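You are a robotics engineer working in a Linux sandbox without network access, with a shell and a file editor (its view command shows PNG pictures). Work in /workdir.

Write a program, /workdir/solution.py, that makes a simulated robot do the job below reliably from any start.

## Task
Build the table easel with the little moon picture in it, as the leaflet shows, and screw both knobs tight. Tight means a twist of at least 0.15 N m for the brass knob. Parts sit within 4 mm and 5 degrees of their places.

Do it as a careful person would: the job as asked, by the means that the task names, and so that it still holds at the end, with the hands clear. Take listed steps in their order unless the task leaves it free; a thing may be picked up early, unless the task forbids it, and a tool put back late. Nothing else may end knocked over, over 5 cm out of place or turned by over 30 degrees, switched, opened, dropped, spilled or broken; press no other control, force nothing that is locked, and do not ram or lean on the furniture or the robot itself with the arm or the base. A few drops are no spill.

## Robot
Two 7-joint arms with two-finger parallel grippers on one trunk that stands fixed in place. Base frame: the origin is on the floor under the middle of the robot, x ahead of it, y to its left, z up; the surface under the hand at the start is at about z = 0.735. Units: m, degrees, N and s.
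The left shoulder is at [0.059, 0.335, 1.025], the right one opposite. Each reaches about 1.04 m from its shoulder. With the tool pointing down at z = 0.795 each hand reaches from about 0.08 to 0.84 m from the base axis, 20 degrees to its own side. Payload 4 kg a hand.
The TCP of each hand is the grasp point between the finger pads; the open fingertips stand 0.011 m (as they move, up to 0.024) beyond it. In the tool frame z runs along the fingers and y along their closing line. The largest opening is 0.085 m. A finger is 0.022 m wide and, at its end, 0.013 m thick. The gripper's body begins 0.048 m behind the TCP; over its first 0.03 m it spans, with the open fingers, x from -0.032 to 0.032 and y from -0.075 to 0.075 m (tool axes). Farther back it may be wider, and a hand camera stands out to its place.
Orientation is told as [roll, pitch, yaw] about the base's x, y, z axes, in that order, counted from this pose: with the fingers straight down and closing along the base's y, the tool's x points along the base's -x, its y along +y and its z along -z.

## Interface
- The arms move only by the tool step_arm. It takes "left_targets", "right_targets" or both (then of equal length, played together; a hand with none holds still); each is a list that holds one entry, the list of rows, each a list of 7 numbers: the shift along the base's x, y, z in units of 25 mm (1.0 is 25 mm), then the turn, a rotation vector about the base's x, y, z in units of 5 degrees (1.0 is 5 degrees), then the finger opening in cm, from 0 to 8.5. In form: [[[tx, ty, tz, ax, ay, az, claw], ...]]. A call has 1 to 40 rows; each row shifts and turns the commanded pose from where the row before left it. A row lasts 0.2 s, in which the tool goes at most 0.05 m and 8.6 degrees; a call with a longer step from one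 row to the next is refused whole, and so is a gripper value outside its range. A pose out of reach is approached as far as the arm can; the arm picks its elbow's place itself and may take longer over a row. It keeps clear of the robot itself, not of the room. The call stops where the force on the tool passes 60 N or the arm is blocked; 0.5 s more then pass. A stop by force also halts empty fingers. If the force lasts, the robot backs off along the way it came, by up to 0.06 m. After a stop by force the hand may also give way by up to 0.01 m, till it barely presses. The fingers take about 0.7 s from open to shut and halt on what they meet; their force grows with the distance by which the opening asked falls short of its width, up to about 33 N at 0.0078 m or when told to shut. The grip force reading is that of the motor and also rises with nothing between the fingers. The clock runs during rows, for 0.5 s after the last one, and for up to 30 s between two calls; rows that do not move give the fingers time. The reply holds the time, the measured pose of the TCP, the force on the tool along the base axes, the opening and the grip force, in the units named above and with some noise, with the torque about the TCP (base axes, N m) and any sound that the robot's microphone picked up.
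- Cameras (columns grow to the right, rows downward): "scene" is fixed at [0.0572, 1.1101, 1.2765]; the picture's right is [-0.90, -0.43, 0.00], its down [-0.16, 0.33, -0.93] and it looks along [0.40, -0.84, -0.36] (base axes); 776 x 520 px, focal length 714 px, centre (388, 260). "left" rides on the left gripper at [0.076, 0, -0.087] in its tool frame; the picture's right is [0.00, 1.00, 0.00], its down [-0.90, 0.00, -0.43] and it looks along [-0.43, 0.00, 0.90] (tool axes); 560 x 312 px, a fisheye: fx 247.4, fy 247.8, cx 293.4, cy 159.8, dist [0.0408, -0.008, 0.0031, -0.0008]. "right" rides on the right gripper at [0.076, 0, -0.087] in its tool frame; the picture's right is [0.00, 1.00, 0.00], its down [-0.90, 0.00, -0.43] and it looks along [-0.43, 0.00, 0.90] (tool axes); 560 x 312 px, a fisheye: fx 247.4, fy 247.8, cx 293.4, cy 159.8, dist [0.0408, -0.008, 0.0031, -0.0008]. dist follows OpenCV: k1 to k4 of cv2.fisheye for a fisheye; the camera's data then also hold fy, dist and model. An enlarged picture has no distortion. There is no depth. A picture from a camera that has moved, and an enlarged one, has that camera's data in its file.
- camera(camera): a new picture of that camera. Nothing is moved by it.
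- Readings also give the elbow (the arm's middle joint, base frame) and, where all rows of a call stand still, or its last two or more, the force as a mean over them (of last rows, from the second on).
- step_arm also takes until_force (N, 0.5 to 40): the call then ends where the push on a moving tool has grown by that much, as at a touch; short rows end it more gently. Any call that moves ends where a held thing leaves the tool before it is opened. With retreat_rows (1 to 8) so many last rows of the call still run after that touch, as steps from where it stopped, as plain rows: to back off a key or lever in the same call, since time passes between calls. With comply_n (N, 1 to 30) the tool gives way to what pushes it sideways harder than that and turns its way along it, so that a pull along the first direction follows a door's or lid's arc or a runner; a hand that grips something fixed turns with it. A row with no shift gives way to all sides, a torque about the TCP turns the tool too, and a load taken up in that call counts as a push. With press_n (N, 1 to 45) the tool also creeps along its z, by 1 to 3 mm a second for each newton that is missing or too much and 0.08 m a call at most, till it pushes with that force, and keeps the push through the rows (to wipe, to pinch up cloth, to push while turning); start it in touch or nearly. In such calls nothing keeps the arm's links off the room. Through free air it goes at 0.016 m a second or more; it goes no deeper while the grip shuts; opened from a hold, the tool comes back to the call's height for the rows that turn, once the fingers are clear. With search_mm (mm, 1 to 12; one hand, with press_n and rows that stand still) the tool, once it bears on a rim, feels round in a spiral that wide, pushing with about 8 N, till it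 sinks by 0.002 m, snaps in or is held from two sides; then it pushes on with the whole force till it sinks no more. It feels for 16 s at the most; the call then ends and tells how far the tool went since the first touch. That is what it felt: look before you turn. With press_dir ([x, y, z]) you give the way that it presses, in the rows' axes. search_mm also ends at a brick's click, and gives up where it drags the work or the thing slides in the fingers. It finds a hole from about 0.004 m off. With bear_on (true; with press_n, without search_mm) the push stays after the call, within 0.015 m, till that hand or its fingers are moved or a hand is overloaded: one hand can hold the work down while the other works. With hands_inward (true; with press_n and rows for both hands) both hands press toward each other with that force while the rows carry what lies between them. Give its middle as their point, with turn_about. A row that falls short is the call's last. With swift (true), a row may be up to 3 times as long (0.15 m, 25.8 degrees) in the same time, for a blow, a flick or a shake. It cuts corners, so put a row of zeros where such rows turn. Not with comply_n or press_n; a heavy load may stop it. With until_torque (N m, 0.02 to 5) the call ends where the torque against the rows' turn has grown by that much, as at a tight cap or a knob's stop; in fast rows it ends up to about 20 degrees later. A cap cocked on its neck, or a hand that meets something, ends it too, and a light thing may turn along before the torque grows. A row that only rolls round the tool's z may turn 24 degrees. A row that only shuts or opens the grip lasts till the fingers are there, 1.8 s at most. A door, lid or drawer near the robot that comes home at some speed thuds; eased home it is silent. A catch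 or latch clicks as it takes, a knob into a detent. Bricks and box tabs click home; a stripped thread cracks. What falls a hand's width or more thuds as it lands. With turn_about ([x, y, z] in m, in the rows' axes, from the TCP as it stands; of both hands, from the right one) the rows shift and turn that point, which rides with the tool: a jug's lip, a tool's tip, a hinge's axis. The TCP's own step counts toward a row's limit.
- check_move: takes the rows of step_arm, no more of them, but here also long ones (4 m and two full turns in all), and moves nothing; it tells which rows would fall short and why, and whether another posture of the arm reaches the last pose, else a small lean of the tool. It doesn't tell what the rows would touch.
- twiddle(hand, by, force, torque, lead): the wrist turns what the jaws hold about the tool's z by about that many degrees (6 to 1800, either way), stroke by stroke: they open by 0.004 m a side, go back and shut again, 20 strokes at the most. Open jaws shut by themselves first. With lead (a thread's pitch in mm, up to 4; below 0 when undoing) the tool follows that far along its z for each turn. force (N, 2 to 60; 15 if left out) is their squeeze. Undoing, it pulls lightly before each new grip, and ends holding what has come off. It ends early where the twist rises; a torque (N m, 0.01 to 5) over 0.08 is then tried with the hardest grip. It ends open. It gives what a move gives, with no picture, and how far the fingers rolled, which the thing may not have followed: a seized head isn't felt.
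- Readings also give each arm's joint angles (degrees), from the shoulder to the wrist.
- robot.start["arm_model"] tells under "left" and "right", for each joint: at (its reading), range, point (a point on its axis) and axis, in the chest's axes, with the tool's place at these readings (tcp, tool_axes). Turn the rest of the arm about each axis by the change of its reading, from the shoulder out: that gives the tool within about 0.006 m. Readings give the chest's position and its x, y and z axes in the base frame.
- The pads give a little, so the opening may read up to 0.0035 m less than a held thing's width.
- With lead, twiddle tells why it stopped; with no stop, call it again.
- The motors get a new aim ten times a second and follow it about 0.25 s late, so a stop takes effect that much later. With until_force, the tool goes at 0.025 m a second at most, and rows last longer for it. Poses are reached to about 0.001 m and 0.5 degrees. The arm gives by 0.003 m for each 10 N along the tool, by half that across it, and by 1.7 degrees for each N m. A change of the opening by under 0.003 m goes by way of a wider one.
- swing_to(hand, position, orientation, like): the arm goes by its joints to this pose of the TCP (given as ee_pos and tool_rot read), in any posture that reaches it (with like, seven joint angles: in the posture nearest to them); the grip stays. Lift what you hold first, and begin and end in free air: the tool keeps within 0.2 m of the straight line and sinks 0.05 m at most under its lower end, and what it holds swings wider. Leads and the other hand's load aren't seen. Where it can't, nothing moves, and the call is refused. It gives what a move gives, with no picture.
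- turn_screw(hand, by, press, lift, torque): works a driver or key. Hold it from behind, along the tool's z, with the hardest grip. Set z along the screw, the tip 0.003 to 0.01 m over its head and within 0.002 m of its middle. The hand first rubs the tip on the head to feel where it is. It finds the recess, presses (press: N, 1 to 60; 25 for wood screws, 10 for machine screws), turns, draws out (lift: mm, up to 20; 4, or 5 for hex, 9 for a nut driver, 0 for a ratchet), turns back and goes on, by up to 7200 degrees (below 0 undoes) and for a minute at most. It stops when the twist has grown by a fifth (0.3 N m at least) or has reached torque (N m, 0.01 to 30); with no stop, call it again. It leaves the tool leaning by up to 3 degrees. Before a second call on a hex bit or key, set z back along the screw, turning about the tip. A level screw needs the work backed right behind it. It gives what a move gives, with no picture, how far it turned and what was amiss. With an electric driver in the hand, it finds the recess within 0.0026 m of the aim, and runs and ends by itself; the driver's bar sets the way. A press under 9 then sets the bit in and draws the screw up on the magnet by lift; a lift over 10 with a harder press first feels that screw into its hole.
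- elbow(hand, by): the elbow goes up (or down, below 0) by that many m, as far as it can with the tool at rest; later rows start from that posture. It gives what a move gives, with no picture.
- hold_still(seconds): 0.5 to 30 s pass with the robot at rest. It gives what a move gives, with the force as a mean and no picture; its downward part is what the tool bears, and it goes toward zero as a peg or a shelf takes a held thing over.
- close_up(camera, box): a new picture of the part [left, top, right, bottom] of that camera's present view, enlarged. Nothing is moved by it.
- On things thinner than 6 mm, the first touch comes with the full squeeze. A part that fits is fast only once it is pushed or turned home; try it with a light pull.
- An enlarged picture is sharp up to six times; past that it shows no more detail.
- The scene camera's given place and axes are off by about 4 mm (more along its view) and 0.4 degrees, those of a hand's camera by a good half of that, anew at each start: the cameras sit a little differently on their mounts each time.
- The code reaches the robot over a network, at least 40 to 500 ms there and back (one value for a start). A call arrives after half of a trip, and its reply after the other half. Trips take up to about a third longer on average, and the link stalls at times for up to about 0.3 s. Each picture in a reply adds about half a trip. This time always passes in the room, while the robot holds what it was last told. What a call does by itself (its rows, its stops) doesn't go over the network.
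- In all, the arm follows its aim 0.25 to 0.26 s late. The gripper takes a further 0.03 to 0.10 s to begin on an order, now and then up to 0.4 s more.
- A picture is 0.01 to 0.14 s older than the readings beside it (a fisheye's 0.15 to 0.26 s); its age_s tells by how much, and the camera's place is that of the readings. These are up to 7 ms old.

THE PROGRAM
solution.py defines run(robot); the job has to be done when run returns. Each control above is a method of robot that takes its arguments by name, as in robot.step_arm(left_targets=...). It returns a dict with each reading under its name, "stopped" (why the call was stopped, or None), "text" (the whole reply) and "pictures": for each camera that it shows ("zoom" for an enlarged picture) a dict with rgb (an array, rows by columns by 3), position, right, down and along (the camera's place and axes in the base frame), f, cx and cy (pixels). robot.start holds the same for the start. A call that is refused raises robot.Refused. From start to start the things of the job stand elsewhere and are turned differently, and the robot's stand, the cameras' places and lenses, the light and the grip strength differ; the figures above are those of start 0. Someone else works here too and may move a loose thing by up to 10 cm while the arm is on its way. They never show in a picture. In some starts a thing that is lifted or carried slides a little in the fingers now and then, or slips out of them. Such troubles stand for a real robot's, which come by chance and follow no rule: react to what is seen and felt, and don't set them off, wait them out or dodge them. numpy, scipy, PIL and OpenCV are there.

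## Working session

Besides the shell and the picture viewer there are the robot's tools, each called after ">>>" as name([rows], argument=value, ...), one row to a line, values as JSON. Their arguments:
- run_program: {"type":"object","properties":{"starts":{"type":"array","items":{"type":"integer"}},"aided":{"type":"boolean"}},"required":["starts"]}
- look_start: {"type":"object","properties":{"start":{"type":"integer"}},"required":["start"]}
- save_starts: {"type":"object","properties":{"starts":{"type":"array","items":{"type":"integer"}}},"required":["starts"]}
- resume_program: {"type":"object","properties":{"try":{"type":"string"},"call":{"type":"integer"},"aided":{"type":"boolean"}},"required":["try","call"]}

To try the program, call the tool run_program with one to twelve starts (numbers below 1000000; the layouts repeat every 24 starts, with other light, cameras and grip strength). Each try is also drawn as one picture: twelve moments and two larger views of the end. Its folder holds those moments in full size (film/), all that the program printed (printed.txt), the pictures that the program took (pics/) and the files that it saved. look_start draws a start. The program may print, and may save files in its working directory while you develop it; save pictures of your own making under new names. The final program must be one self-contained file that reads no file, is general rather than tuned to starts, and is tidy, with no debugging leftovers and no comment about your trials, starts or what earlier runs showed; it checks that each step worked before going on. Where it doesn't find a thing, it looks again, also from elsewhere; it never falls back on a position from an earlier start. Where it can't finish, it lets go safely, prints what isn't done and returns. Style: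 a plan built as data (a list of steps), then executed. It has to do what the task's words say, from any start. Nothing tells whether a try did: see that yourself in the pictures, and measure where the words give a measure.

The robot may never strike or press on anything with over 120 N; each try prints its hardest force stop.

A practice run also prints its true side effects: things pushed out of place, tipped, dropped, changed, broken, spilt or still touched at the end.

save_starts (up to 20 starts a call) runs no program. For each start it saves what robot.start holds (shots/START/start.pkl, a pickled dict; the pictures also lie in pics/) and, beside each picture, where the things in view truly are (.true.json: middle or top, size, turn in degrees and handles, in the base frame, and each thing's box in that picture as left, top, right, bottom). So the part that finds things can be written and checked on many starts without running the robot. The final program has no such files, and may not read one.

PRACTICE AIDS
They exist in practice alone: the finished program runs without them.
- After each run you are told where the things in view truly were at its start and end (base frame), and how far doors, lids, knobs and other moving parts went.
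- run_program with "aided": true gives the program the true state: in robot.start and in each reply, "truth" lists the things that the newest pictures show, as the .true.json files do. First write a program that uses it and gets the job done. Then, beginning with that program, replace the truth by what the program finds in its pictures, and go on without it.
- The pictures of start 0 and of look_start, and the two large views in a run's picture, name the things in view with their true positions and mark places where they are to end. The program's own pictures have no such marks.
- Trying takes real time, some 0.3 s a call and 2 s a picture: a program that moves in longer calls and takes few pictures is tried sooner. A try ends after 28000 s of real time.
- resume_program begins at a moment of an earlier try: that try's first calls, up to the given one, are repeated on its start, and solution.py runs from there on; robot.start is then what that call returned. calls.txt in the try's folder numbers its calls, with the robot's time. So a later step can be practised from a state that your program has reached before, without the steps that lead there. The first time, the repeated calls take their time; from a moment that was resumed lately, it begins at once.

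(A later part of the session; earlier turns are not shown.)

```bash
cd /workdir/dev && cat > /tmp/a.py <<'E'
import sys; sys.path.insert(0,'/workdir/dev')
from rl import *
w=checkpoint('017_start11',209); a=w.arms[0]; print(a.limits)
for j0,ang in (([12.4,58.6,-75.5,68.8,65.4,85.4,-150],300),([12.4,58.6,-75.5,68.8,65.4,85.4,151.5],-301),([17.4,49.8,-55.5,68.4,49.6,76.,121.9],-272),([52.5,32.4,-2.6,95.4,52.8,41.1,10.5],-160)):
    j=np.array(j0,float); p=a.forward(j)[0]
    for k in np.linspace(0,ang,31)[1:]: j=a.step(j,p@spin(Z,k))
    print(j0,ang,j.round(1))
E
python3 /tmp/a.py; cd ..; dev/tr.sh 024_start11 226 246 170 | grep -v refit
```

```text
[[-173.  173.]
 [-124.  124.]
 [-173.  173.]
 [   4.  143.]
 [-173.  173.]
 [-115.  115.]
 [-173.  173.]]
[12.4, 58.6, -75.5, 68.8, 65.4, 85.4, -150] 300 [ 12.2  70.7 -97.9  68.8  84.6 100.9 145.3]
[12.4, 58.6, -75.5, 68.8, 65.4, 85.4, 151.5] -301 [  31.4   40.4  -20.1   69.8   21.2   64.4 -126.2]
[17.4, 49.8, -55.5, 68.4, 49.6, 76.0, 121.9] -272 [  44.    38.8    3.5   69.8    4.8   63.  -123. ]
[52.5, 32.4, -2.6, 95.4, 52.8, 41.1, 10.5] -160 [  77.    35.3   35.4   96.4   18.9   29.9 -123.1]
226 t422.4 L n17 p[528.4 -53.9 990.1] r[0.2 10.6 179.2] F[0.3 0.1 -0.3] T[-0.01 0.01 -0.06] w26.3   <go/tr>
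227 t423.6 L n3 p[530.3 -53.2 963.8] r[-0.2 10.9 179.1] F[0.8 0.3 -0.5] T[-0.01 -0.03 0.02] w26.3   <insert/settle>
228 t424.7 L n2 p[530.8 -52.5 963.9] r[-0.2 10.9 179.1] F[-0.7 0.6 -0.9] T[-0.01 0.03 0.0] w26.3   <insert/settle>
229 t425.7 L n2 p[530.8 -52.6 963.9] r[-0.2 10.9 179.1] F[0.3 0.6 -0.1] T[0.02 0.02 -0.01] w26.3   <insert/settle>
230 t426.7 L n2 p[530.3 -53.3 964.9] r[0.2 10.6 178.7] F[-0.7 -0.3 0.1] T[-0.03 0.02 -0.02] w26.3   <insert/settle>
231 t429.7 R n9 p[528.9 -212.4 952.6] r[-63.4 -4.1 175.4] F[0.3 -0.2 -1.3] T[0.0 -0.05 -0.01] w85.1   <aim/tr>
234 t434.6 R n14 p[458.6 -163.7 994.1] r[0.0 -53.2 59.7] F[-0.4 0.0 -0.4] T[-0.01 0.01 0.0] w85.1   <aim/tr>
236 t436.0 L n2 p[531.1 -52.5 964.6] r[0.2 10.6 178.7] F[-0.1 0.4 -0.3] T[-0.02 -0.01 -0.02] w26.3   <insert/settle>
237 t437.0 {until_force: 4}  L n2 p[532.9 -52.8 955.8] r[0.2 10.6 178.7] F[-0.2 0.4 -0.9] T[-0.01 -0.03 -0.01] w26.3   <insert/feel>
238 t441.3 R n18 p[498.0 -330.6 1068.4] r[-9.0 19.9 177.7] F[-0.5 0.3 0.8] T[0.02 0.0 -0.03] w85.1   <go/tr>
239 t443.3 L n5 p[532.2 -54.0 956.1] r[10.0 -3.7 -72.3] F[0.2 -0.2 -0.3] T[0.0 0.04 0.01] w26.3   <screw_on/roll>
240 t444.3 L n2 p[531.6 -53.1 956.3] r[10.1 -3.6 -72.4] F[0.5 -0.1 0.5] T[-0.03 -0.02 0.01] w26.3   <screw_on/settle>
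241 t447.9 {until_force: 3}  L n19 p[532.5 -52.3 948.7] r[10.2 -3.6 -72.4] F[-0.5 0.0 0.4] T[0.0 -0.03 0.02] w26.3 STOP[row 15 (left hand): touch]  <screw_on/feel>
242 t449.0 L n2 p[532.0 -51.9 948.8] r[10.3 -3.7 -72.4] F[0.7 -0.6 2.0] T[-0.03 -0.1 -0.04] w26.3   <insert/screw_on>
243 t453.9 {until_torque: 0.1}  L n14 p[533.3 -51.9 948.3] r[1.5 -10.6 -12.3] F[-0.7 -0.9 1.3] T[-0.08 0.07 -0.04] w26.3   <screw_on/roll>
244 t454.7 L n1 p[533.2 -52.0 948.2] r[1.5 -10.6 -12.2] F[0.2 -0.5 1.5] T[-0.02 0.02 0.0] w26.3   <screw_on/regrip>
245 t455.7 L n1 p[533.1 -51.9 947.0] r[1.5 -10.6 -12.2] F[-0.1 -0.1 0.5] T[0.03 0.01 0.01] w36.0   <regrip/set_claw>
246 t460.3 L n12 p[534.3 -52.1 947.9] r[10.6 1.1 -100.2] F[-0.3 -0.5 0.1] T[0.0 0.04 0.01] w36.0   <regrip/roll>
```

```bash
cd /workdir && cat dev/why.py && python3 - <<'E'
p='src/60_steps.py'; s=open(p).read()
s=s.replace('''def roll(work, arm, angle, pace=23, **options):
    """Turn the hand about its own axis."""
    angles = np.linspace(0, angle, 2 + int(abs(angle) / pace))[1:]
    return work.drive(arm, [arm.aim @ spin(Z, a) for a in angles], rest=0, **options)
''','''def roll(work, arm, angle, **options):
    """Turn the hand about its own axis."""
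    angles = np.linspace(0, angle, 2 + int(abs(angle) / 10))[1:]
    return work.drive(arm, [arm.aim @ spin(Z, a) for a in angles], rest=0, **options)
''')
s=s.replace("roll(work, arm, wrist - arm.joints[6])","roll(work, arm, wrist - arm.joints[6], until_torque=0.3)")
s=s.replace("roll(work, arm, -150 - arm.joints[6])","roll(work, arm, -150 - arm.joints[6], until_torque=0.3)")
s=s.replace("roll(work, arm, 300, 23 if count < 6 else 10, until_torque=0.1)","roll(work, arm, 300, until_torque=0.1)")
open(p,'w').write(s)
p='dev/kin.py'; s=open(p).read()
s=s.replace("G['pick_up']=pick\n","G['pick_up']=pick\nG['FITTINGS']=FITTINGS\nscrew_on.__code__=(lambda work,move,tool_over,entry:(work.park(work.other(move.arm)),work.feel(move.arm,tool_over(0),3))).__code__\n")
open(p,'w').write(s)
E
cd dev; time ./kall.sh kin.py 0 2 9 12
```

```text
from kin import *
import collections
def ftool(p):
    sw,tw=swing_twist(p); return '(%d,%d,%d lean%d az%d tw%d)'%(*p[:3,3]*1e3,np.degrees(np.linalg.norm(sw)),heading(p[:3,2]),tw)
def why_follow(arm,joints,path):
    for k,g in enumerate(path):
        tr=arm.follow(joints,[g])
        if tr is None: return 'row %d/%d %s j=%s'%(k,len(path),'slack' if arm.slack(g)<0 else 'joint',joints.round().astype(int))
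        joints=tr[0]
def blocker(work,arm,part,grip,poses):
    h=hand_boxes(min(OPEN,grip.width+.008))+finger_boxes(grip.width)
    things=[('room',work.room),('arm',work.other(arm).boxes())]+[(p.shape.name,p.boxes()) for p in work.parts if not p.rides(part)]
    return '+'.join(n for n,b in things if min(h.at(p).gap(b) for p in poses)<=.0004)
def explain(work,part,grips,tgts,way,rise,n=4):
      for arm in work.arms:
        ob=work.obstacles(arm,part); load=work.load(part); C=collections.Counter(); shown=0
        for gi,grip in enumerate(grips):
          for t in tgts:
            picks,puts=picking(part.pose,grip,rise),placing(t,grip,way)
            if max(map(arm.strain,picks))>99: C['pick '+('reach' if min(map(arm.slack,picks))<.004 else 'strain')]+=1; continue
            if not room_to_open(arm,grip,picks,ob): C['pick '+blocker(work,arm,part,grip,picks)]+=1; continue
            if hand_boxes(grip.width+.008).at(grip.pose).gap(load)<=0: C['self']+=1; continue
            if max(map(arm.strain,puts))>99: C['put '+('reach' if min(map(arm.slack,puts))<.004 else 'strain')]+=1; continue
            if not room_to_open(arm,grip,puts,ob): C['put '+blocker(work,arm,part,grip,puts)]+=1; continue
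            C['static ok']+=1
            if shown<n:
                shown+=1; f=route(arm,arm.pose,arm.joints,picks[0],hand_boxes(OPEN),ob+load.at(part.pose))
                if not f: print('   ',gi,'no route to pick',ftool(picks[0]),hand_boxes(OPEN).at(picks[0]).gap(ob),[why_follow(arm,arm.joints,glide(arm.pose,picks[0],lw)) for lw in(0,1)]); continue
                j=arm.follow(f[1],picks[1:]); j=j[-1] if j else f[1]
                g=route(arm,picks[-1],j,puts[0],hand_boxes(grip.width)+load.at(inverse(grip.pose)),ob)
                print('   ',gi,'pick j',j.round(),ftool(puts[0]),'carry',g and g[1].round(), '' if g else [why_follow(arm,j,glide(picks[-1],puts[0],lw)) for lw in(0,1)], g and why_follow(arm,g[1],[p for a,b in zip(puts,puts[1:]) for p in glide(a,b)]))
        print(arm.name,arm.joints.round(),dict(C))
def stop(work,fitting,part):
    print('base',work.one(BASE).pose[:2,3],heading(work.one(BASE).pose[:3,0]),part.shape.name,part.pose[:2,3])
    for place in open_places(work,fitting): explain(work,part,MOUNTING_GRIPS[part.shape],targets(fitting,work.one(BASE).pose,place),fitting.way,fitting.rise)
    raise Trouble('stop')
if __name__=='__main__':
    G['bring_nearer']=stop
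    for s in map(int,sys.argv[1:]): sim(s)
0 FAIL there is no way to mount the mast <mount> bas:L10/10*(13,10,107) mas:L0/99 mas:L0/0*(14,-63,45) sw1 el0 t124 cpu4
2 FAIL there is no way to mount the mast <mount> bas:L10/10*(-2,2,59) mas:L10/109 mas:L25/25*(-38,10,0) sw0 el1 t125 cpu4
9 FAIL there is no way to mount the mast <mount> bas:L10/10*(0,-7,19) mas:L0/89 mas:L0/0*(-24,-9,0) sw1 el4 t137 cpu3
12 FAIL there is no way to mount the mast <mount> bas:L10/10*(-2,-12,176) mas:L25/65 mas:L0/0*(-26,2,0) sw0 el4 t133 cpu5
real	0m10.675s
user	0m19.017s
sys	0m0.309s
```

```bash
cd /workdir && python3 - <<'E'
p='src/50_handling.py'; s=open(p).read()
s=s.replace('''    work.feel(arm, shift(z=-0.002) @ put, 2, pace=0.001)
    release(work, move)
''','''    work.feel(arm, shift(z=-0.002) @ put, 2, pace=0.001)
    release(work, move)
    part.pose = move.target
''')
open(p,'w').write(s)
E
cd dev; time ./kall.sh kin.py 0 2 9 12 1 19 15
```

```text
2 FAIL there is no way to mount the mast <mount> bas:L10/10*(-2,2,59) mas:L10/110 mas:L25/25*(-38,10,0) sw0 el1 t124 cpu4
0 FAIL there is no way to move the picture holder <mount/bring_nearer/shift_part> bas:L10/10*(13,10,107) mas:L0/100 mas:L0/0*(14,-63,45) mas:L11/78 led:R0/10 sw2 el0 t238 cpu11
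9 FAIL there is no way to move the picture holder <mount/bring_nearer/shift_part> bas:L10/10*(0,-7,19) mas:L0/90 mas:L0/0*(-24,-9,0) mas:L0/100 led:R0/10 sw2 el5 t257 cpu13
12 ok bas:L10/10*(-2,-12,176) mas:L25/65 mas:L0/0*(-26,2,0) mas:L0/100 led:R0/10 pic:L0/10 bar:R0/10 kno:L19/19*(12,-110,0) kno:R0/10 kno:L19/19*(-29,0,0) kno:L0/10 sw1 el6 t468 cpu19
1 FAIL the left camera has no clear view of the ledge <mount/insert/aim> mas:L25/65 mas:L11/78 led:R0/10 sw0 el3 t160 cpu13
19 FAIL the left camera has no clear view of the top bar <mount/insert/aim> bas:R10/10*(16,8,169) mas:L11/78 mas:L11/88 led:R0/10 pic:L14/18 bar:R0/10 sw1 el5 t285 cpu20
15 FAIL there is no way to move the knob <mount/bring_nearer/shift_part> bas:L10/10*(0,-8,180) mas:L25/65 mas:L0/100 led:R0/0*(8,-27,0) led:R0/10 pic:L0/10 bar:R0/10 kno:L0/10 sw0 el4 t375 cpu22
real	0m56.710s
user	1m48.784s
sys	0m0.713s
```

```bash
cd /workdir && cp -r src /tmp/src_v1 && python3 - <<'E'
p='src/10_geometry.py'; s=open(p).read()
s=s.replace("from collections import namedtuple\n","from collections import namedtuple\nfrom contextlib import contextmanager\n")
s=s.replace('''# ---------------------------------------------------------------- geometry
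''','''def first(results):
    """The first result that is one, or None."""
    return next(filter(None, results), None)


# ---------------------------------------------------------------- geometry
''')
open(p,'w').write(s)

p='src/20_shapes.py'; s=open(p).read()
s=s.replace("        self.colour, self.rest = colour, rest\n","        self.colour, self.rest, self.top = colour, rest, (self, np.eye(4))\n")
s=s.replace('''whole.inner + shape.inner.at(pose)
''','''whole.inner + shape.inner.at(pose)
            if shape.boxes.halves[0, 0] > 0.05 and pose[2, 3] > whole.top[1][2, 3]:
                whole.top = shape, pose
''')
s=s.replace('''    """A rigid thing: its boxes, its edges, its colour and how it rests on the table."""''','''    """A rigid thing: its boxes, edges and colour, how it rests, and its broad piece that shows from above."""''')
open(p,'w').write(s)

p='src/25_vision.py'; s=open(p).read()
s=s.replace('''    guesses = [pose for pose in guess(shape, shape.rest, views, blockers, area)
               if shape.boxes.at(pose).gap(blockers) > -6 * MM]
''','''    top, where = shape.top
    guesses = [pose @ inverse(where) for pose in guess(top, shape.rest @ where, views, blockers, area)]
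    guesses = [pose for pose in guesses if shape.boxes.at(pose).gap(blockers) > -6 * MM]
''')
open(p,'w').write(s)

p='src/40_workplace.py'; s=open(p).read()
s=s.replace("        self.parts, self.gripped = [], {}\n","        self.parts, self.views, self.flaws, self.gripped, self.holder_home = [], [], [], {}, None\n")
s=s.replace('''    def held(self, arm):''','''    def loose(self):
        """The parts that lie about on the table and could be set aside."""
        return [part for part in self.parts if part.carrier is None and part.shape not in (BASE, PICTURE)]

    @contextmanager
    def without(self, parts):
        """Plan as if these parts were not there."""
        everything = self.parts
        self.parts = [part for part in everything if not any(map(part.rides, parts))]
        try:
            yield
        finally:
            self.parts = everything

    def held(self, arm):''')
s=s.replace('''        reply = getattr(self.robot, control)(**arguments)
''','''        try:
            reply = getattr(self.robot, control)(**arguments)
        except self.robot.Refused as refusal:
            raise Trouble(f'the robot refused: {refusal}') from refusal
''')
s=s.replace("if arm.width < width - 3.5 * MM:","if arm.width < max(width - 3.5 * MM, width / 2):")
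s=s.replace("for leg in (path[first:first + 40] for first in range(0, len(path), 40)):","for leg in (path[k:k + 40] for k in range(0, len(path), 40)):")
s=s.replace("corners = Boxes.join(part.boxes() for part in subjects).grown(0.012).corners().reshape(-1, 3)\n            rays = unit(apply(inverse(arm.pose @ HAND_CAMERA), corners))",
 "rays = unit(apply(inverse(arm.pose @ HAND_CAMERA), self.corners(subjects)))")
a=s.index("    def aim("); b=s.index("    def refit(")
s=s[:a]+'''    def corners(self, parts):
        return Boxes.join(self.whole(part).boxes.at(part.pose) for part in parts).grown(0.012).corners().reshape(-1, 3)

    def aim(self, arm, subjects, away, leans, merit=lambda sight: 0.0, like=None, keep_off=Boxes(), aside=-0.1):
        """Bring a camera to where it sees the parts well, if there is such a place; `merit` rates a line of sight."""
        corners = self.corners(subjects)
        target, like = (corners.max(0) + corners.min(0)) / 2, arm.pose if like is None else like
        shapes = [(self.whole(part), part.pose, self.screens(part) + self.other(arm).boxes()) for part in subjects]
        obstacles, options = self.obstacles(arm) + keep_off, []
        for lean, azimuth in itertools.product(leans, range(0, 360, 20)):
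            eye = (viewpoint(target, away, azimuth, lean, 0) @ HAND_CAMERA)[:3, 3]
            seen = [1 - screen.hide(apply(pose, shape.outline(apply(inverse(pose), eye))[0]), eye).mean()
                    for shape, pose, screen in shapes]
            worth = seen[0] + np.mean(seen) + merit(unit(target - eye))
            for yaw, more in itertools.product(range(0, 360, 30), (0, 0.07)):
                pose = viewpoint(target, away + more, azimuth, lean, yaw)
                if arm.side * (apply(pose, -WRIST_BACK * Z) - target)[1] > aside:
                    options.append((angle_between(pose, like) / 400 + arm.strain(pose) + 5 * more - worth, pose))
        hand = hand_boxes(OPEN)
        clear = (pose for cost, pose in sorted(options, key=lambda option: option[0])
                 if cost < np.inf and hand.at(pose).gap(obstacles) > 0.025)
        found = first(route(arm, arm.aim, arm.joints, pose, hand, obstacles) for pose in itertools.islice(clear, 60))
        if found:
            self.set_claw(arm, OPEN)
            self.travel(arm, found[0])

'''+s[b:]
s=s.replace("for more in (0, 0.05, 0.12)]","for more in (0, 0.022, 0.06, 0.12)]")
s=s.replace('''        first, last = raised(start, height), raised(goal, height)
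        ways.append([first, upright(first), upright(last), last, goal])''','''        up, over = raised(start, height), raised(goal, height)
        ways.append([up, upright(up), upright(over), over, goal])''')
open(p,'w').write(s)

p='src/50_handling.py'; s=open(p).read()
s=s.replace("Move = namedtuple('Move', 'arm grip target way')\nSTAND_OFF = shift(z=-0.06)\n","Move = namedtuple('Move', 'arm part grip rise target way place')\nSTAND_OFF = shift(z=-0.06)\nLIFT = 0.012\n")
a=s.index("def picking(")
s=s[:a]+'''def picking(part_pose, grip, rise):
    pick = part_pose @ grip.pose
    return [pick @ STAND_OFF, pick, shift(*rise) @ pick]


def placing(target, grip, way):
    put = target @ grip.pose
    return [target @ shift(*offset) @ grip.pose for offset in way] + [put, put @ STAND_OFF]


def room_to_open(arm, grip, poses, obstacles):
    """How wide the fingers have room to open at all of these poses; 0 if there is no room or no reach."""
    if all(arm.strain(pose) < np.inf for pose in poses):
        for opening in (min(OPEN, grip.width + 0.018), min(OPEN, grip.width + 0.008)):
            hand = hand_boxes(opening) + finger_boxes(grip.width)
            if all(hand.at(pose).gap(obstacles, 0.01) > 0.4 * MM for pose in poses):
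                return opening
    return 0


def holds(work, part, grips, rise):
    """The ways to take hold of a part where it lies, each as (cost, arm, grip, rise)."""
    load, found = work.load(part), []
    for arm in work.arms:
        obstacles = work.obstacles(arm, part)
        for grip in grips:
            picks = picking(part.pose, grip, rise)
            opening = room_to_open(arm, grip, picks, obstacles)
            if opening and hand_boxes(opening).at(grip.pose).gap(load) > 0:
                cost = (grip.cost + 0.3 * (opening < min(OPEN, grip.width + 0.01)) + max(map(arm.strain, picks))
                        + distance(arm.pose, picks[1]) + angle_between(arm.pose, picks[1]) / 900)
                found.append((cost, arm, grip, rise))
    return found


def choose_move(work, part, ways_to_hold, targets, way, place=None):
    """The easiest way to carry a part to one of the targets, rehearsed from end to end, or None."""
    obstacles, options = {arm: work.obstacles(arm, part) for arm in work.arms}, []
    for (cost, arm, grip, rise), target in itertools.product(ways_to_hold, targets):
        cost += max(map(arm.strain, placing(target, grip, way))) + angle_between(part.pose, target) / 400
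        if cost < np.inf:
            options.append((cost, Move(arm, part, grip, rise, target, way, place)))
    roomy = (move for _, move in sorted(options, key=lambda option: option[0])
             if room_to_open(move.arm, move.grip, placing(move.target, move.grip, way), obstacles[move.arm]))
    return first(move for move in itertools.islice(roomy, 16)
                 if rehearse_move(move, work.load(part), obstacles[move.arm]))


def rehearse_move(move, load, obstacles):
    arm, hand = move.arm, hand_boxes(move.grip.width)
    picks, puts = picking(move.part.pose, move.grip, move.rise), placing(move.target, move.grip, move.way)

    def straight(joints, poses):
        path = [pose for a, b in zip(poses, poses[1:]) for pose in glide(a, b)]
        return rehearse(arm, joints, path, hand, obstacles, 0)

    found = route(arm, arm.pose, arm.joints, picks[0], hand_boxes(OPEN), obstacles + load.at(move.part.pose))
    joints = found and straight(found[1], picks)
    laden = hand + load.at(inverse(move.grip.pose))
    found = joints is not None and route(arm, picks[-1], joints, puts[0], laden, obstacles)
    return bool(found) and straight(found[1], puts) is not None


def free_sites(work, part, turns):
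    """Poses on the table where a part would stand clear of everything; near, roomy ones in easy reach first."""
    load, others = work.load(part), work.solids(part) + work.room.at(shift(z=-0.02))
    if work.holder_home is not None and part.shape is not HOLDER:
        others += HOLDER.boxes.at(work.holder_home)
    here, options, taken = part.middle * (1, 1, 0) + TABLE_Z * Z, [], []
    spots = table_grid(((work.edge + 0.03, work.edge + 0.32), (-0.4, 0.45)), 0.02, 0).reshape(-1, 3)
    for spot, (rank, turn) in itertools.product(spots, enumerate(turns)):
        pose = frame(spot) @ spin(Z, turn) @ frame(-here) @ part.pose
        gap = load.at(pose).gap(others, 0.06)
        if gap > 0.007 and load.at(pose).corners()[..., 0].min() > work.edge + 0.012:
            slack = work.arm_at(spot[1]).slack(frame(spot + 0.12 * Z) @ DOWN)
            cost = np.linalg.norm(spot - here) + 0.02 * rank - 1.5 * gap + 4 * max(0.0, 0.03 - slack)
            options.append((cost, pose))
    for _, pose in sorted(options, key=lambda option: option[0]):
        if all(distance(pose, other) > 0.025 or angle_between(pose, other) > 10 for other in (part.pose, *taken)):
            taken.append(pose)
            yield pose


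def choose_carry(work, part, site, ways_to_hold=None):
    """A move that stands a loose part at a site on the table, or None."""
    ways_to_hold = ways_to_hold or holds(work, part, SHIFTING_GRIPS[part.shape], LIFT * Z)
    return choose_move(work, part, ways_to_hold, [site], [LIFT * site[2, :3]])


def choose_shift(work, part, suits, turns=None):
    """A move that stands a loose part at some free site where `suits()` holds, or None."""
    def suitable(site):
        origin, part.pose = part.pose, site
        verdict, part.pose = suits(), origin
        return verdict

    turns = turns or {KNOB: [0], HOLDER: [0, 15, -15]}.get(part.shape, [0, 45, -45, 90, -90, 180])
    ways_to_hold = holds(work, part, SHIFTING_GRIPS[part.shape], LIFT * Z)
    sites = filter(suitable, itertools.islice(free_sites(work, part, turns), 100)) if ways_to_hold else ()
    return first(choose_carry(work, part, site, ways_to_hold) for site in itertools.islice(sites, 12))


def choose_clearing(work, subject, choose):
    """A move that sets aside a part which keeps `choose` from finding a move for the subject, or None."""
    bystanders = sorted((part for part in work.loose() if not subject.rides(part)),
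                        key=lambda part: part.boxes().gap(subject.boxes(), 0.3) + 0.2 * (part.shape is HOLDER))
    for count in range(1, len(bystanders) + 1):
        with work.without(bystanders[:count]):
            wanted = choose()
        if wanted:
            poses = picking(wanted.part.pose, wanted.grip, wanted.rise) + placing(wanted.target, wanted.grip, wanted.way)
            needed = Boxes.join(hand_boxes(OPEN).at(pose) for pose in poses) + work.load(wanted.part).at(wanted.target)
            in_the_way = sorted(bystanders[:count], key=lambda part: part.boxes().gap(needed, 0.3))
            return first(choose_shift(work, part, lambda: part.boxes().gap(needed) > 0.025) for part in in_the_way)
    return None


def check_loose(work, part, views, spread):
    """Fit a part that is about to be gripped; it counts as lost if it is not about where it was."""
    if part.shape is PICTURE:
        seen = work.refit(part, views, (6, 6, 0.3, 3, 0.1, 4), part.pose, windows=COARSE[1:])
    else:
        seen = work.refit(part, views, spread, windows=COARSE[2:])
    if not seen:
        part.lost = True
        raise Trouble(f'the {part.shape.name} is no longer where it was')


def pick_up(work, move):
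    """Look at the part from near by, grip it and lift it."""
    arm, part, grip = move.arm, move.part, move.grip
    riders = [other for other in work.parts if other.rides(part)]
    work.aim(arm, riders, 0.26, (10, 25, 40), like=part.pose @ grip.pose)
    check_loose(work, part, [work.picture(arm, riders)], (6, 6, 0.05, 0.02, 0.02, 4))
    work.go(arm, part.pose @ grip.pose @ STAND_OFF)
    check_loose(work, part, [work.picture(arm, [part])], (1.5, 1.5, 0.05, 0.02, 0.02, 0.7))
    if part.shape is HOLDER and work.holder_home is None:
        work.holder_home = part.pose
    pick = part.pose @ grip.pose
    opening = room_to_open(arm, grip, [pick], work.obstacles(arm, part))
    if not opening:
        raise Trouble(f'there is no room to grip the {part.shape.name}')
    work.set_claw(arm, opening)
    work.settle(arm, pick @ shift(z=-0.035))
    blocked = work.feel(arm, pick, 6) > 3 * MM
    if not blocked:
        work.set_claw(arm, 0.0)
    if blocked or not 0.6 * grip.width < arm.width < grip.width + 2 * MM:
        work.set_claw(arm, opening)
        work.settle(arm, arm.pose @ STAND_OFF)
        part.lost = True
        raise Trouble(f'the fingers did not close on the {part.shape.name}')
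    miss = (inverse(arm.pose) @ pick)[:3, 3] * (1, 0, 1)
    part.origin = part.pose, part.carrier, grip
    part.put(arm.pose @ frame(miss) @ inverse(grip.pose), arm)
    work.gripped[arm] = arm.width
    work.drive(arm, glide(arm.aim, shift(*move.rise) @ arm.aim, step=0.012), rest=0)


def release(work, arm, grip, carrier=None):
    """Ease off, open the fingers and draw the hand back."""
    opening = room_to_open(arm, grip, [arm.pose], work.obstacles(arm)) or min(OPEN, grip.width + 0.008)
    work.let_go(arm, carrier)
    work.drive(arm, [arm.pose], rest=0)
    work.set_claw(arm, opening)
    work.drive(arm, glide(arm.aim, arm.aim @ STAND_OFF, step=0.015))


def set_down(work, arm, grip, site, height=LIFT, carrier=None):
    """Stand the held part at a site, coming from so high above it."""
    part = work.held(arm)
    put = site @ inverse(part.local)
    work.go(arm, shift(z=height) @ put)
    if not work.feel(arm, shift(z=0.005) @ put, 3):
        work.feel(arm, shift(z=-0.003) @ put, 2, pace=0.001)
    release(work, arm, grip, carrier)
    part.pose = site


def carry(work, move):
    pick_up(work, move)
    set_down(work, move.arm, move.grip, move.target)


'''
open(p,'w').write(s)
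p='src/40_workplace.py'; s=open(p).read()
s=s.replace("self.shape, self.place, self.lost = shape, None, False","self.shape, self.place, self.origin, self.lost = shape, None, None, False")
open(p,'w').write(s)
E
grep -n "w[0-9.]* .*set_claw" runs/016_start11/trace.txt | grep pick_up | sed -E 's/.* (w[0-9.]+) .*/\1/' | tr '\n' ' '
```

```text
w32.3 w14.1 w31.9 w14.0 w23.0 w5.1 w33.3 w10.5 w61.1 w42.8 
```

```bash
cd /workdir; ls -la . src dev; wc -l src/*; cat build.sh
```

```text
.:
total 124
drwxr-xr-x  9 agent agent  4096 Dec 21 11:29 .
drwxr-xr-x 22 root  root   4096 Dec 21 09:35 ..
drwxr-xr-x  2 agent agent  4096 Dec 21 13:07 __pycache__
-rwxr-xr-x  1 agent agent   240 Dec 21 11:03 build.sh
drwxr-xr-x  2 agent agent  4096 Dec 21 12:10 dev
drwxr-xr-x  2 agent agent  4096 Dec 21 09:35 pics
drwxr-xr-x 40 agent agent  4096 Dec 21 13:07 runs
drwxr-xr-x 22 agent agent  4096 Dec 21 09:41 shots
-rw-r--r--  1 agent agent 82663 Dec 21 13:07 solution.py
drwxr-xr-x  2 agent agent  4096 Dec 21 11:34 src
drwxr-xr-x  3 agent agent  4096 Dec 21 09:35 start0

dev:
total 152
drwxr-xr-x 2 agent agent 4096 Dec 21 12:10 .
drwxr-xr-x 9 agent agent 4096 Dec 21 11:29 ..
-rw-r--r-- 1 agent agent  198 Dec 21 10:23 ds.py
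-rw-r--r-- 1 agent agent  545 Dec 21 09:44 e1.py
-rw-r--r-- 1 agent agent 1978 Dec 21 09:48 e2.py
-rw-r--r-- 1 agent agent 2196 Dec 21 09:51 e3.py
-rw-r--r-- 1 agent agent 1738 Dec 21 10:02 e4.py
-rw-r--r-- 1 agent agent 2232 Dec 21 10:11 e5.py
-rw-r--r-- 1 agent agent 1358 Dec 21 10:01 iktest.py
-rwxr-xr-x 1 agent agent  167 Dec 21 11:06 kall.sh
-rw-r--r-- 1 agent agent 5018 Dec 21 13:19 kin.py
-rw-r--r-- 1 agent agent  596 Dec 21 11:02 lay.py
-rw-r--r-- 1 agent agent 1012 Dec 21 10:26 lib.py
-rw-r--r-- 1 agent agent 7385 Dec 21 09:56 meas.py
-rw-r--r-- 1 agent agent  783 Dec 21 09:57 meas2.py
-rw-r--r-- 1 agent agent 2008 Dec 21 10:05 meas3.py
-rw-r--r-- 1 agent agent  515 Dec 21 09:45 mont.py
-rw-r--r-- 1 agent agent 1537 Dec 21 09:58 p1.pkl
-rw-r--r-- 1 agent agent 1489 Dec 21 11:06 rl.py
-rw-r--r-- 1 agent agent 1164 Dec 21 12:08 show.py
-rw-r--r-- 1 agent agent  621 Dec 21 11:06 t1.py
-rw-r--r-- 1 agent agent  877 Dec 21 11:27 t2.py
-rw-r--r-- 1 agent agent  615 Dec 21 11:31 t3.py
-rw-r--r-- 1 agent agent 1086 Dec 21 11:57 t4.py
-rw-r--r-- 1 agent agent  775 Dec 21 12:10 t5.py
-rw-r--r-- 1 agent agent 6729 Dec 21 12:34 tail.py
-rwxr-xr-x 1 agent agent  326 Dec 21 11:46 tr.sh
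-rw-r--r-- 1 agent agent 2719 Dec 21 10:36 v1.py
-rw-r--r-- 1 agent agent 1165 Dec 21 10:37 v1b.py
-rw-r--r-- 1 agent agent  676 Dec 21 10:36 v2.py
-rw-r--r-- 1 agent agent  708 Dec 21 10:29 v3.py
-rw-r--r-- 1 agent agent 1810 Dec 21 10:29 v4.py
-rw-r--r-- 1 agent agent 2878 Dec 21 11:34 why.py
-rw-r--r-- 1 agent agent 1221 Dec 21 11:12 why2.py
-rw-r--r-- 1 agent agent 1960 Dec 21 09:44 xlib.py

src:
total 96
drwxr-xr-x 2 agent agent  4096 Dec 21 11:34 .
drwxr-xr-x 9 agent agent  4096 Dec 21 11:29 ..
-rw-r--r-- 1 agent agent  5084 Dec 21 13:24 10_geometry.py
-rw-r--r-- 1 agent agent  8016 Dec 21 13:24 20_shapes.py
-rw-r--r-- 1 agent agent 12772 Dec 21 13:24 25_vision.py
-rw-r--r-- 1 agent agent 10975 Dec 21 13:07 30_arms.py
-rw-r--r-- 1 agent agent 14756 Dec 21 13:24 40_workplace.py
-rw-r--r-- 1 agent agent 11530 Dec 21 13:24 50_handling.py
-rw-r--r-- 1 agent agent 16189 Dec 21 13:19 60_steps.py
  153 src/10_geometry.py
  178 src/20_shapes.py
  231 src/25_vision.py
  215 src/30_arms.py
  306 src/40_workplace.py
  228 src/50_handling.py
  358 src/60_steps.py
 1669 total
#!/bin/bash
# build.sh [dev] [extra python lines]
cd /workdir; cat src/*.py > solution.py
if [ "$1" = dev ]; then cat dev/tail.py >> solution.py; shift; for l in "$@"; do echo "$l" >> solution.py; done; fi
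python3 -m py_compile solution.py
```

```bash
cd /workdir; cat src/00* src/10* src/20*
```

```text
"""Build the table easel with the moon picture in it and screw both knobs tight.

The hand cameras find every part by fitting its edges; each move is simulated for reach and
clearance before it is made. PLAN, at the end of the file, lists the steps.
Units are metres, degrees and newtons; a pose is a 4 x 4 matrix in the base frame.
"""
import copy
import itertools
from collections import namedtuple
from contextlib import contextmanager

import cv2
import numpy as np
from scipy.spatial.transform import Rotation

MM = 0.001
X, Y, Z = np.eye(3)
TABLE_Z = 0.735


class Trouble(Exception):
    """A step did not work out; it may be tried again."""


def first(results):
    """The first result that is one, or None."""
    return next(filter(None, results), None)


# ---------------------------------------------------------------- geometry

def unit(v):
    return v / (np.linalg.norm(v, axis=-1, keepdims=True) + 1e-12)


def cross(a, b):
    return a[..., [1, 2, 0]] * b[..., [2, 0, 1]] - a[..., [2, 0, 1]] * b[..., [1, 2, 0]]


def wrap(angle):
    return (angle + 180.0) % 360.0 - 180.0


def rodrigues(vector):
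    return cv2.Rodrigues(np.asarray(vector, float))[0]


def rotation_vector(matrix):
    return Rotation.from_matrix(matrix[:3, :3]).as_rotvec()


def frame(position=(0, 0, 0), axes=None):
    pose = np.eye(4)
    pose[:3, 3] = position
    if axes is not None:
        pose[:3, :3] = axes
    return pose


def shift(x=0.0, y=0.0, z=0.0):
    return frame((x, y, z))


def spin(axis, angle):
    return frame(axes=rodrigues(np.radians(angle) * axis))


def inverse(pose):
    return frame(-pose[:3, 3] @ pose[:3, :3], pose[:3, :3].T)


def apply(pose, points):
    return np.asarray(points) @ pose[:3, :3].T + pose[:3, 3]


def on_table(x, y, yaw):
    return shift(x, y, TABLE_Z) @ spin(Z, yaw)


def heading(direction):
    return np.degrees(np.arctan2(direction[1], direction[0]))


def distance(a, b):
    return np.linalg.norm(a[:3, 3] - b[:3, 3])


def angle_between(a, b):
    return np.degrees(np.arccos(np.clip(((a[:3, :3] * b[:3, :3]).sum() - 1) / 2, -1, 1)))


class Boxes:
    """A set of oriented boxes, for clearance and for lines of sight."""

    def __init__(self, poses=(), halves=()):
        self.poses = np.reshape(np.asarray(poses, float), (-1, 4, 4))
        self.halves = np.reshape(np.asarray(halves, float), (-1, 3))

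    @classmethod
    def spans(cls, *spans):
        """Boxes along the axes, each given as (x0, x1, y0, y1, z0, z1) in mm."""
        ends = np.reshape(np.array(spans, float), (-1, 3, 2)) * MM
        return cls([frame(middle) for middle in ends.mean(2)], np.abs(ends[..., 1] - ends[..., 0]) / 2)

    @classmethod
    def join(cls, sets):
        sets = [cls(), *sets]
        return cls(np.concatenate([s.poses for s in sets]), np.concatenate([s.halves for s in sets]))

    def __add__(self, other):
        return Boxes.join([self, other])

    def at(self, pose):
        return Boxes(pose @ self.poses, self.halves)

    def grown(self, by):
        return Boxes(self.poses, np.maximum(self.halves + by, 1e-5))

    def corners(self):
        signs = np.array(list(itertools.product((-1, 1), repeat=3)))
        local = signs * self.halves[:, None]
        return local @ self.poses[:, :3, :3].transpose(0, 2, 1) + self.poses[:, None, :3, 3]

    def gap(self, other, enough=0.05):
        """The least separation of the two sets, below 0 where they overlap, at most `enough`."""
        offset = self.poses[:, None, :3, 3] - other.poses[None, :, :3, 3]
        local = np.einsum('nmi,mij->nmj', offset, other.poses[:, :3, :3])
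        outside = np.linalg.norm(np.maximum(np.abs(local) - other.halves, 0), axis=2)
        i, j = np.nonzero(outside - np.linalg.norm(self.halves, axis=1)[:, None] < enough)
        if not len(i):
            return enough
        a, b = self.poses[i, :3, :3].transpose(0, 2, 1), other.poses[j, :3, :3].transpose(0, 2, 1)
        crossed = cross(a[:, :, None], b[:, None]).reshape(-1, 9, 3)
        crossed = np.where(np.linalg.norm(crossed, axis=2, keepdims=True) > 1e-3, unit(crossed), a[:, :1])
        axes = np.concatenate([a, b, crossed], axis=1).transpose(0, 2, 1)
        apart = (np.abs(offset[i, j][:, None] @ axes) - self.halves[i][:, None] @ np.abs(a @ axes)
                 - other.halves[j][:, None] @ np.abs(b @ axes))
        return min(enough, apart[:, 0].max(1).min())

    def contain(self, points):
        local = (points[None] - self.poses[:, None, :3, 3]) @ self.poses[:, :3, :3]
        return (np.abs(local) < self.halves[:, None]).all(2).any(0)

    def hide(self, points, eye):
        """For each point, whether a box lies between it and the eye."""
        axes = self.poses[:, :3, :3]
        start = (points[None] - self.poses[:, None, :3, 3]) @ axes
        way = (eye - points)[None] @ axes + 1e-12
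        low, high = (-self.halves[:, None] - start) / way, (self.halves[:, None] - start) / way
        enter, leave = np.minimum(low, high).max(2), np.maximum(low, high).min(2)
        return ((enter < leave) & (leave > 0) & (enter < 1)).any(0)


# ---------------------------------------------------------------- the parts and their edges

GRAZING = 0.12
SEAT = shift(z=0.0495) @ spin(X, -10)
MAST_X = (-0.05, 0.05)
MAST_LENGTH = 0.158
STUD_LENGTH = 0.022
SOCKET_DEPTH = 0.035
PLATE = 0.012


def edge(a, b, one, other, rounding=0.0, count=None):
    """Samples along an edge: point, tangent, the normals of both faces, and (rounding, 0, 0)."""
    count = count or max(2, round(np.sqrt(np.linalg.norm(b - a) / MM)))
    return np.array([[a + (b - a) * (k + 1) / (count + 1), unit(b - a), one, other, rounding * X]
                     for k in range(count)])


def box_edges(boxes, rounding=0.0):
    """The outer edges of a set of boxes."""
    found = []
    for pose, half in zip(boxes.poses, boxes.halves):
        for k, s, t in itertools.product(range(3), (-1, 1), (-1, 1)):
            along, one, other = np.roll(pose[:3, :3].T, -k, axis=0)
            length, out, up = np.roll(half, -k)
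            middle = pose[:3, 3] + s * out * one + t * up * other
            found.append(edge(middle - length * along, middle + length * along, s * one, t * other, rounding * MM))
    found = np.concatenate(found)
    aside = 0.3 * MM * (found[:, 2] - found[:, 3])
    return found[~(boxes.contain(found[:, 0] + aside) | boxes.contain(found[:, 0] - aside))]


def figure(pose, corners, count=None):
    """The rim of a hole or a painted figure in the xy plane of a pose; corners in mm."""
    points, normal = apply(pose, np.c_[corners, np.zeros(len(corners))] * MM), pose[:3, 2]
    return np.concatenate([edge(a, b, normal, normal, count=count) for a, b in zip(points, np.roll(points, 1, 0))])


def square(pose, side):
    return figure(pose, np.array([(-1, -1), (1, -1), (1, 1), (-1, 1)]) * side / 2)


def circle(pose, radius, count=16):
    angles = np.arange(count) * 2 * np.pi / count
    return figure(pose, np.c_[np.cos(angles), np.sin(angles)] * radius / np.cos(np.pi / count), 1)


def turned(rings, count=48):
    """Samples on a smooth round surface; a ring is (radius, height, tilt of its normal)."""
    found = []
    for (radius, height, tilt), angle in itertools.product(rings, np.arange(count) * 2 * np.pi / count):
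        outward = np.array([np.cos(angle), np.sin(angle), 0])
        normal = outward * np.cos(np.radians(tilt)) + Z * np.sin(np.radians(tilt))
        found.append([(radius * outward + height * Z) * MM, 0 * X, normal, normal, 0 * X])
    return np.array(found)


def pale_wood(hue, saturation, brightness):
    return ((hue > 20) & (hue < 80) & (saturation > 0.13)) | (brightness > 1.3)


def dark_wood(hue, saturation, brightness):
    return (hue < 32) & (saturation > 0.13)


def brass(hue, saturation, brightness):
    return (hue > 32) & (hue < 60) & (saturation > 0.5)


class Shape:
    """A rigid thing: its boxes, edges and colour, how it rests, and its broad piece that shows from above."""

    def __init__(self, name, boxes, edges, colour=None, rest=np.eye(4), inset=0.9):
        self.name, self.boxes, self.edges = name, boxes, np.concatenate(edges)
        self.colour, self.rest, self.top = colour, rest, (self, np.eye(4))
        self.inner = boxes.grown(-inset * MM)
        self.core = (self.inner.corners()[0] + self.inner.poses[0, :3, 3]) / 2
        self.middle = self.core.mean(0)

    def carrying(self, riders):
        """This shape with others fixed to it, each given with its pose in this one's frame."""
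        whole = copy.copy(self)
        for shape, pose in riders:
            edges = shape.edges.copy()
            edges[:, :4] = edges[:, :4] @ pose[:3, :3].T
            edges[:, 0] += pose[:3, 3]
            whole.edges = np.concatenate([whole.edges, edges])
            whole.boxes, whole.inner = whole.boxes + shape.boxes.at(pose), whole.inner + shape.inner.at(pose)
            if shape.boxes.halves[0, 0] > 0.05 and pose[2, 3] > whole.top[1][2, 3]:
                whole.top = shape, pose
        return whole

    def outline(self, eye):
        """Points and tangents of the edges that show from an eye, in the thing's own frame."""
        points, tangents, one, other, rounding = self.edges.transpose(1, 0, 2)
        sight = unit(eye - points)
        facing = np.array([(one * sight).sum(1), (other * sight).sum(1)])
        smooth = ~tangents.any(1)
        shown = np.where(smooth, np.abs(facing[0] - 0.02) < 0.07, facing.max(0) > GRAZING)
        tangents = np.where(smooth[:, None], unit(np.cross(one, sight)), tangents)
        rim = unit(np.cross(tangents, sight))
        rim *= np.sign((rim * (one + other)).sum(1, keepdims=True))
        bulge = np.where(facing.min(0)[:, None] < GRAZING, rim, unit(one + other))
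        points = points + rounding[:, :1] * (bulge - one - other)
        shown[shown] = ~self.inner.hide(points[shown], eye)
        return points[shown], tangents[shown]


def base_shape():
    block = Boxes.spans((-75, 75, -17, 17, -40, 0)).at(SEAT)
    feet = Boxes.spans((-79, -53, -49, 81, 0, 11), (53, 79, -49, 81, 0, 11))
    bevels = box_edges(feet, 2.2)
    sockets = [square(SEAT @ shift(x), 14.4) for x in MAST_X]
    return Shape('base', block + feet, [box_edges(block), bevels[bevels[:, 0, 2] > MM], *sockets], pale_wood)


def mast_shape():
    wood, stud = Boxes.spans((-7, 7, -7, 7, 0, 158)), Boxes.spans((-2.5, 2.5, -2.5, 2.5, 158, 180))
    edges = box_edges(wood, 2.0)
    edges[edges[:, 1, 2] != 0, 4] = 0
    thread = turned([(3, height, 0) for height in range(161, 175, 3)])
    return Shape('mast', wood + stud, [edges, thread], pale_wood, shift(z=0.007) @ spin(Y, 90))


def ledge_shape():
    boxes = Boxes.spans((-85, 85, -29, 14, 0, 12), (-85, 85, -29, -24, 12, 18))
    holes = [square(shift(x, 0, PLATE), 15.2) for x in MAST_X]
    return Shape('ledge', boxes, [box_edges(boxes), *holes], dark_wood)


def bar_shape():
    boxes = Boxes.spans((-70, 70, -29, 14, 6, 18), (-70, 70, -29, -24, 0, 6), (-70, 70, 9, 14, 0, 6))
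    holes = [circle(shift(x, 0, 0.018), 4) for x in MAST_X]
    return Shape('top bar', boxes, [box_edges(boxes), *holes], pale_wood)


def picture_shape():
    boxes = Boxes.spans((-75, 75, -7.5, 7.5, 0, 110))
    moon = [circle(shift(-0.042, -0.0075, 0.0812) @ spin(X, 90), radius) for radius in (11.9, 16.4)]
    return Shape('picture', boxes, [box_edges(boxes), *moon], rest=shift(z=0.008))


def holder_shape():
    boxes = Boxes.spans((-40, 40, -35, 35, 0, 8), (-40, 40, -18, -9, 8, 30), (-40, 40, 9, 18, 8, 30))
    return Shape('picture holder', boxes, [box_edges(boxes)])


def knob_shape():
    side = [(12.6, height, 0) for height in (2, 5, 8, 11)]
    dome = [(12.6 * np.cos(a), 12 + 6 * np.sin(a), np.degrees(np.arctan2(12.6 * np.sin(a), 6 * np.cos(a))))
            for a in np.radians((2, 5, 9, 14, 20, 28, 38, 50, 65))]
    foot = circle(np.eye(4), 12.6, 24)
    foot[:, 2], foot[:, 3] = unit(foot[:, 0]), -Z
    return Shape('knob', Boxes.spans((-12, 12, -12, 12, 0, 18)), [turned(side + dome), foot], brass, inset=3.5)


def leaflet_shape():
    face = spin(X, -29.5) @ spin(X, 90)
    boxes = Boxes.spans((-210, 210, 0, 302, -5, 0)).at(face) + Boxes.spans(
        (-210, 210, 150, 193, 0, 262), (-210, 210, 100, 150, 0, 170), (-210, 210, 50, 100, 0, 82))
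    panels = [figure(face, [(x, y), (x + 101, y), (x + 101, y + 132), (x, y + 132)], 4)
              for x in (-202, -101, 0, 101) for y in (9, 141)]
    border = figure(face, [(-210, 0), (210, 0), (210, 302), (-210, 302)], 20)
    return Shape('leaflet', boxes, [border, *panels])


def table_shape():
    """The table's top, from its front edge on, with the wall and the window sill behind it."""
    boxes = Boxes.spans((0, 440, -900, 1200, -60, 0), (440, 600, -900, 1200, -60, 1200),
                        (372, 440, -900, 1200, 108, 146))
    return Shape('table', boxes, [edge(-0.4 * Y, 0.5 * Y, Z, -X, count=90)])


BASE, MAST, LEDGE, BAR = base_shape(), mast_shape(), ledge_shape(), bar_shape()
PICTURE, HOLDER, KNOB = picture_shape(), holder_shape(), knob_shape()
LEAFLET, TABLE = leaflet_shape(), table_shape()

cat: 'src/00*': No such file or directory
```

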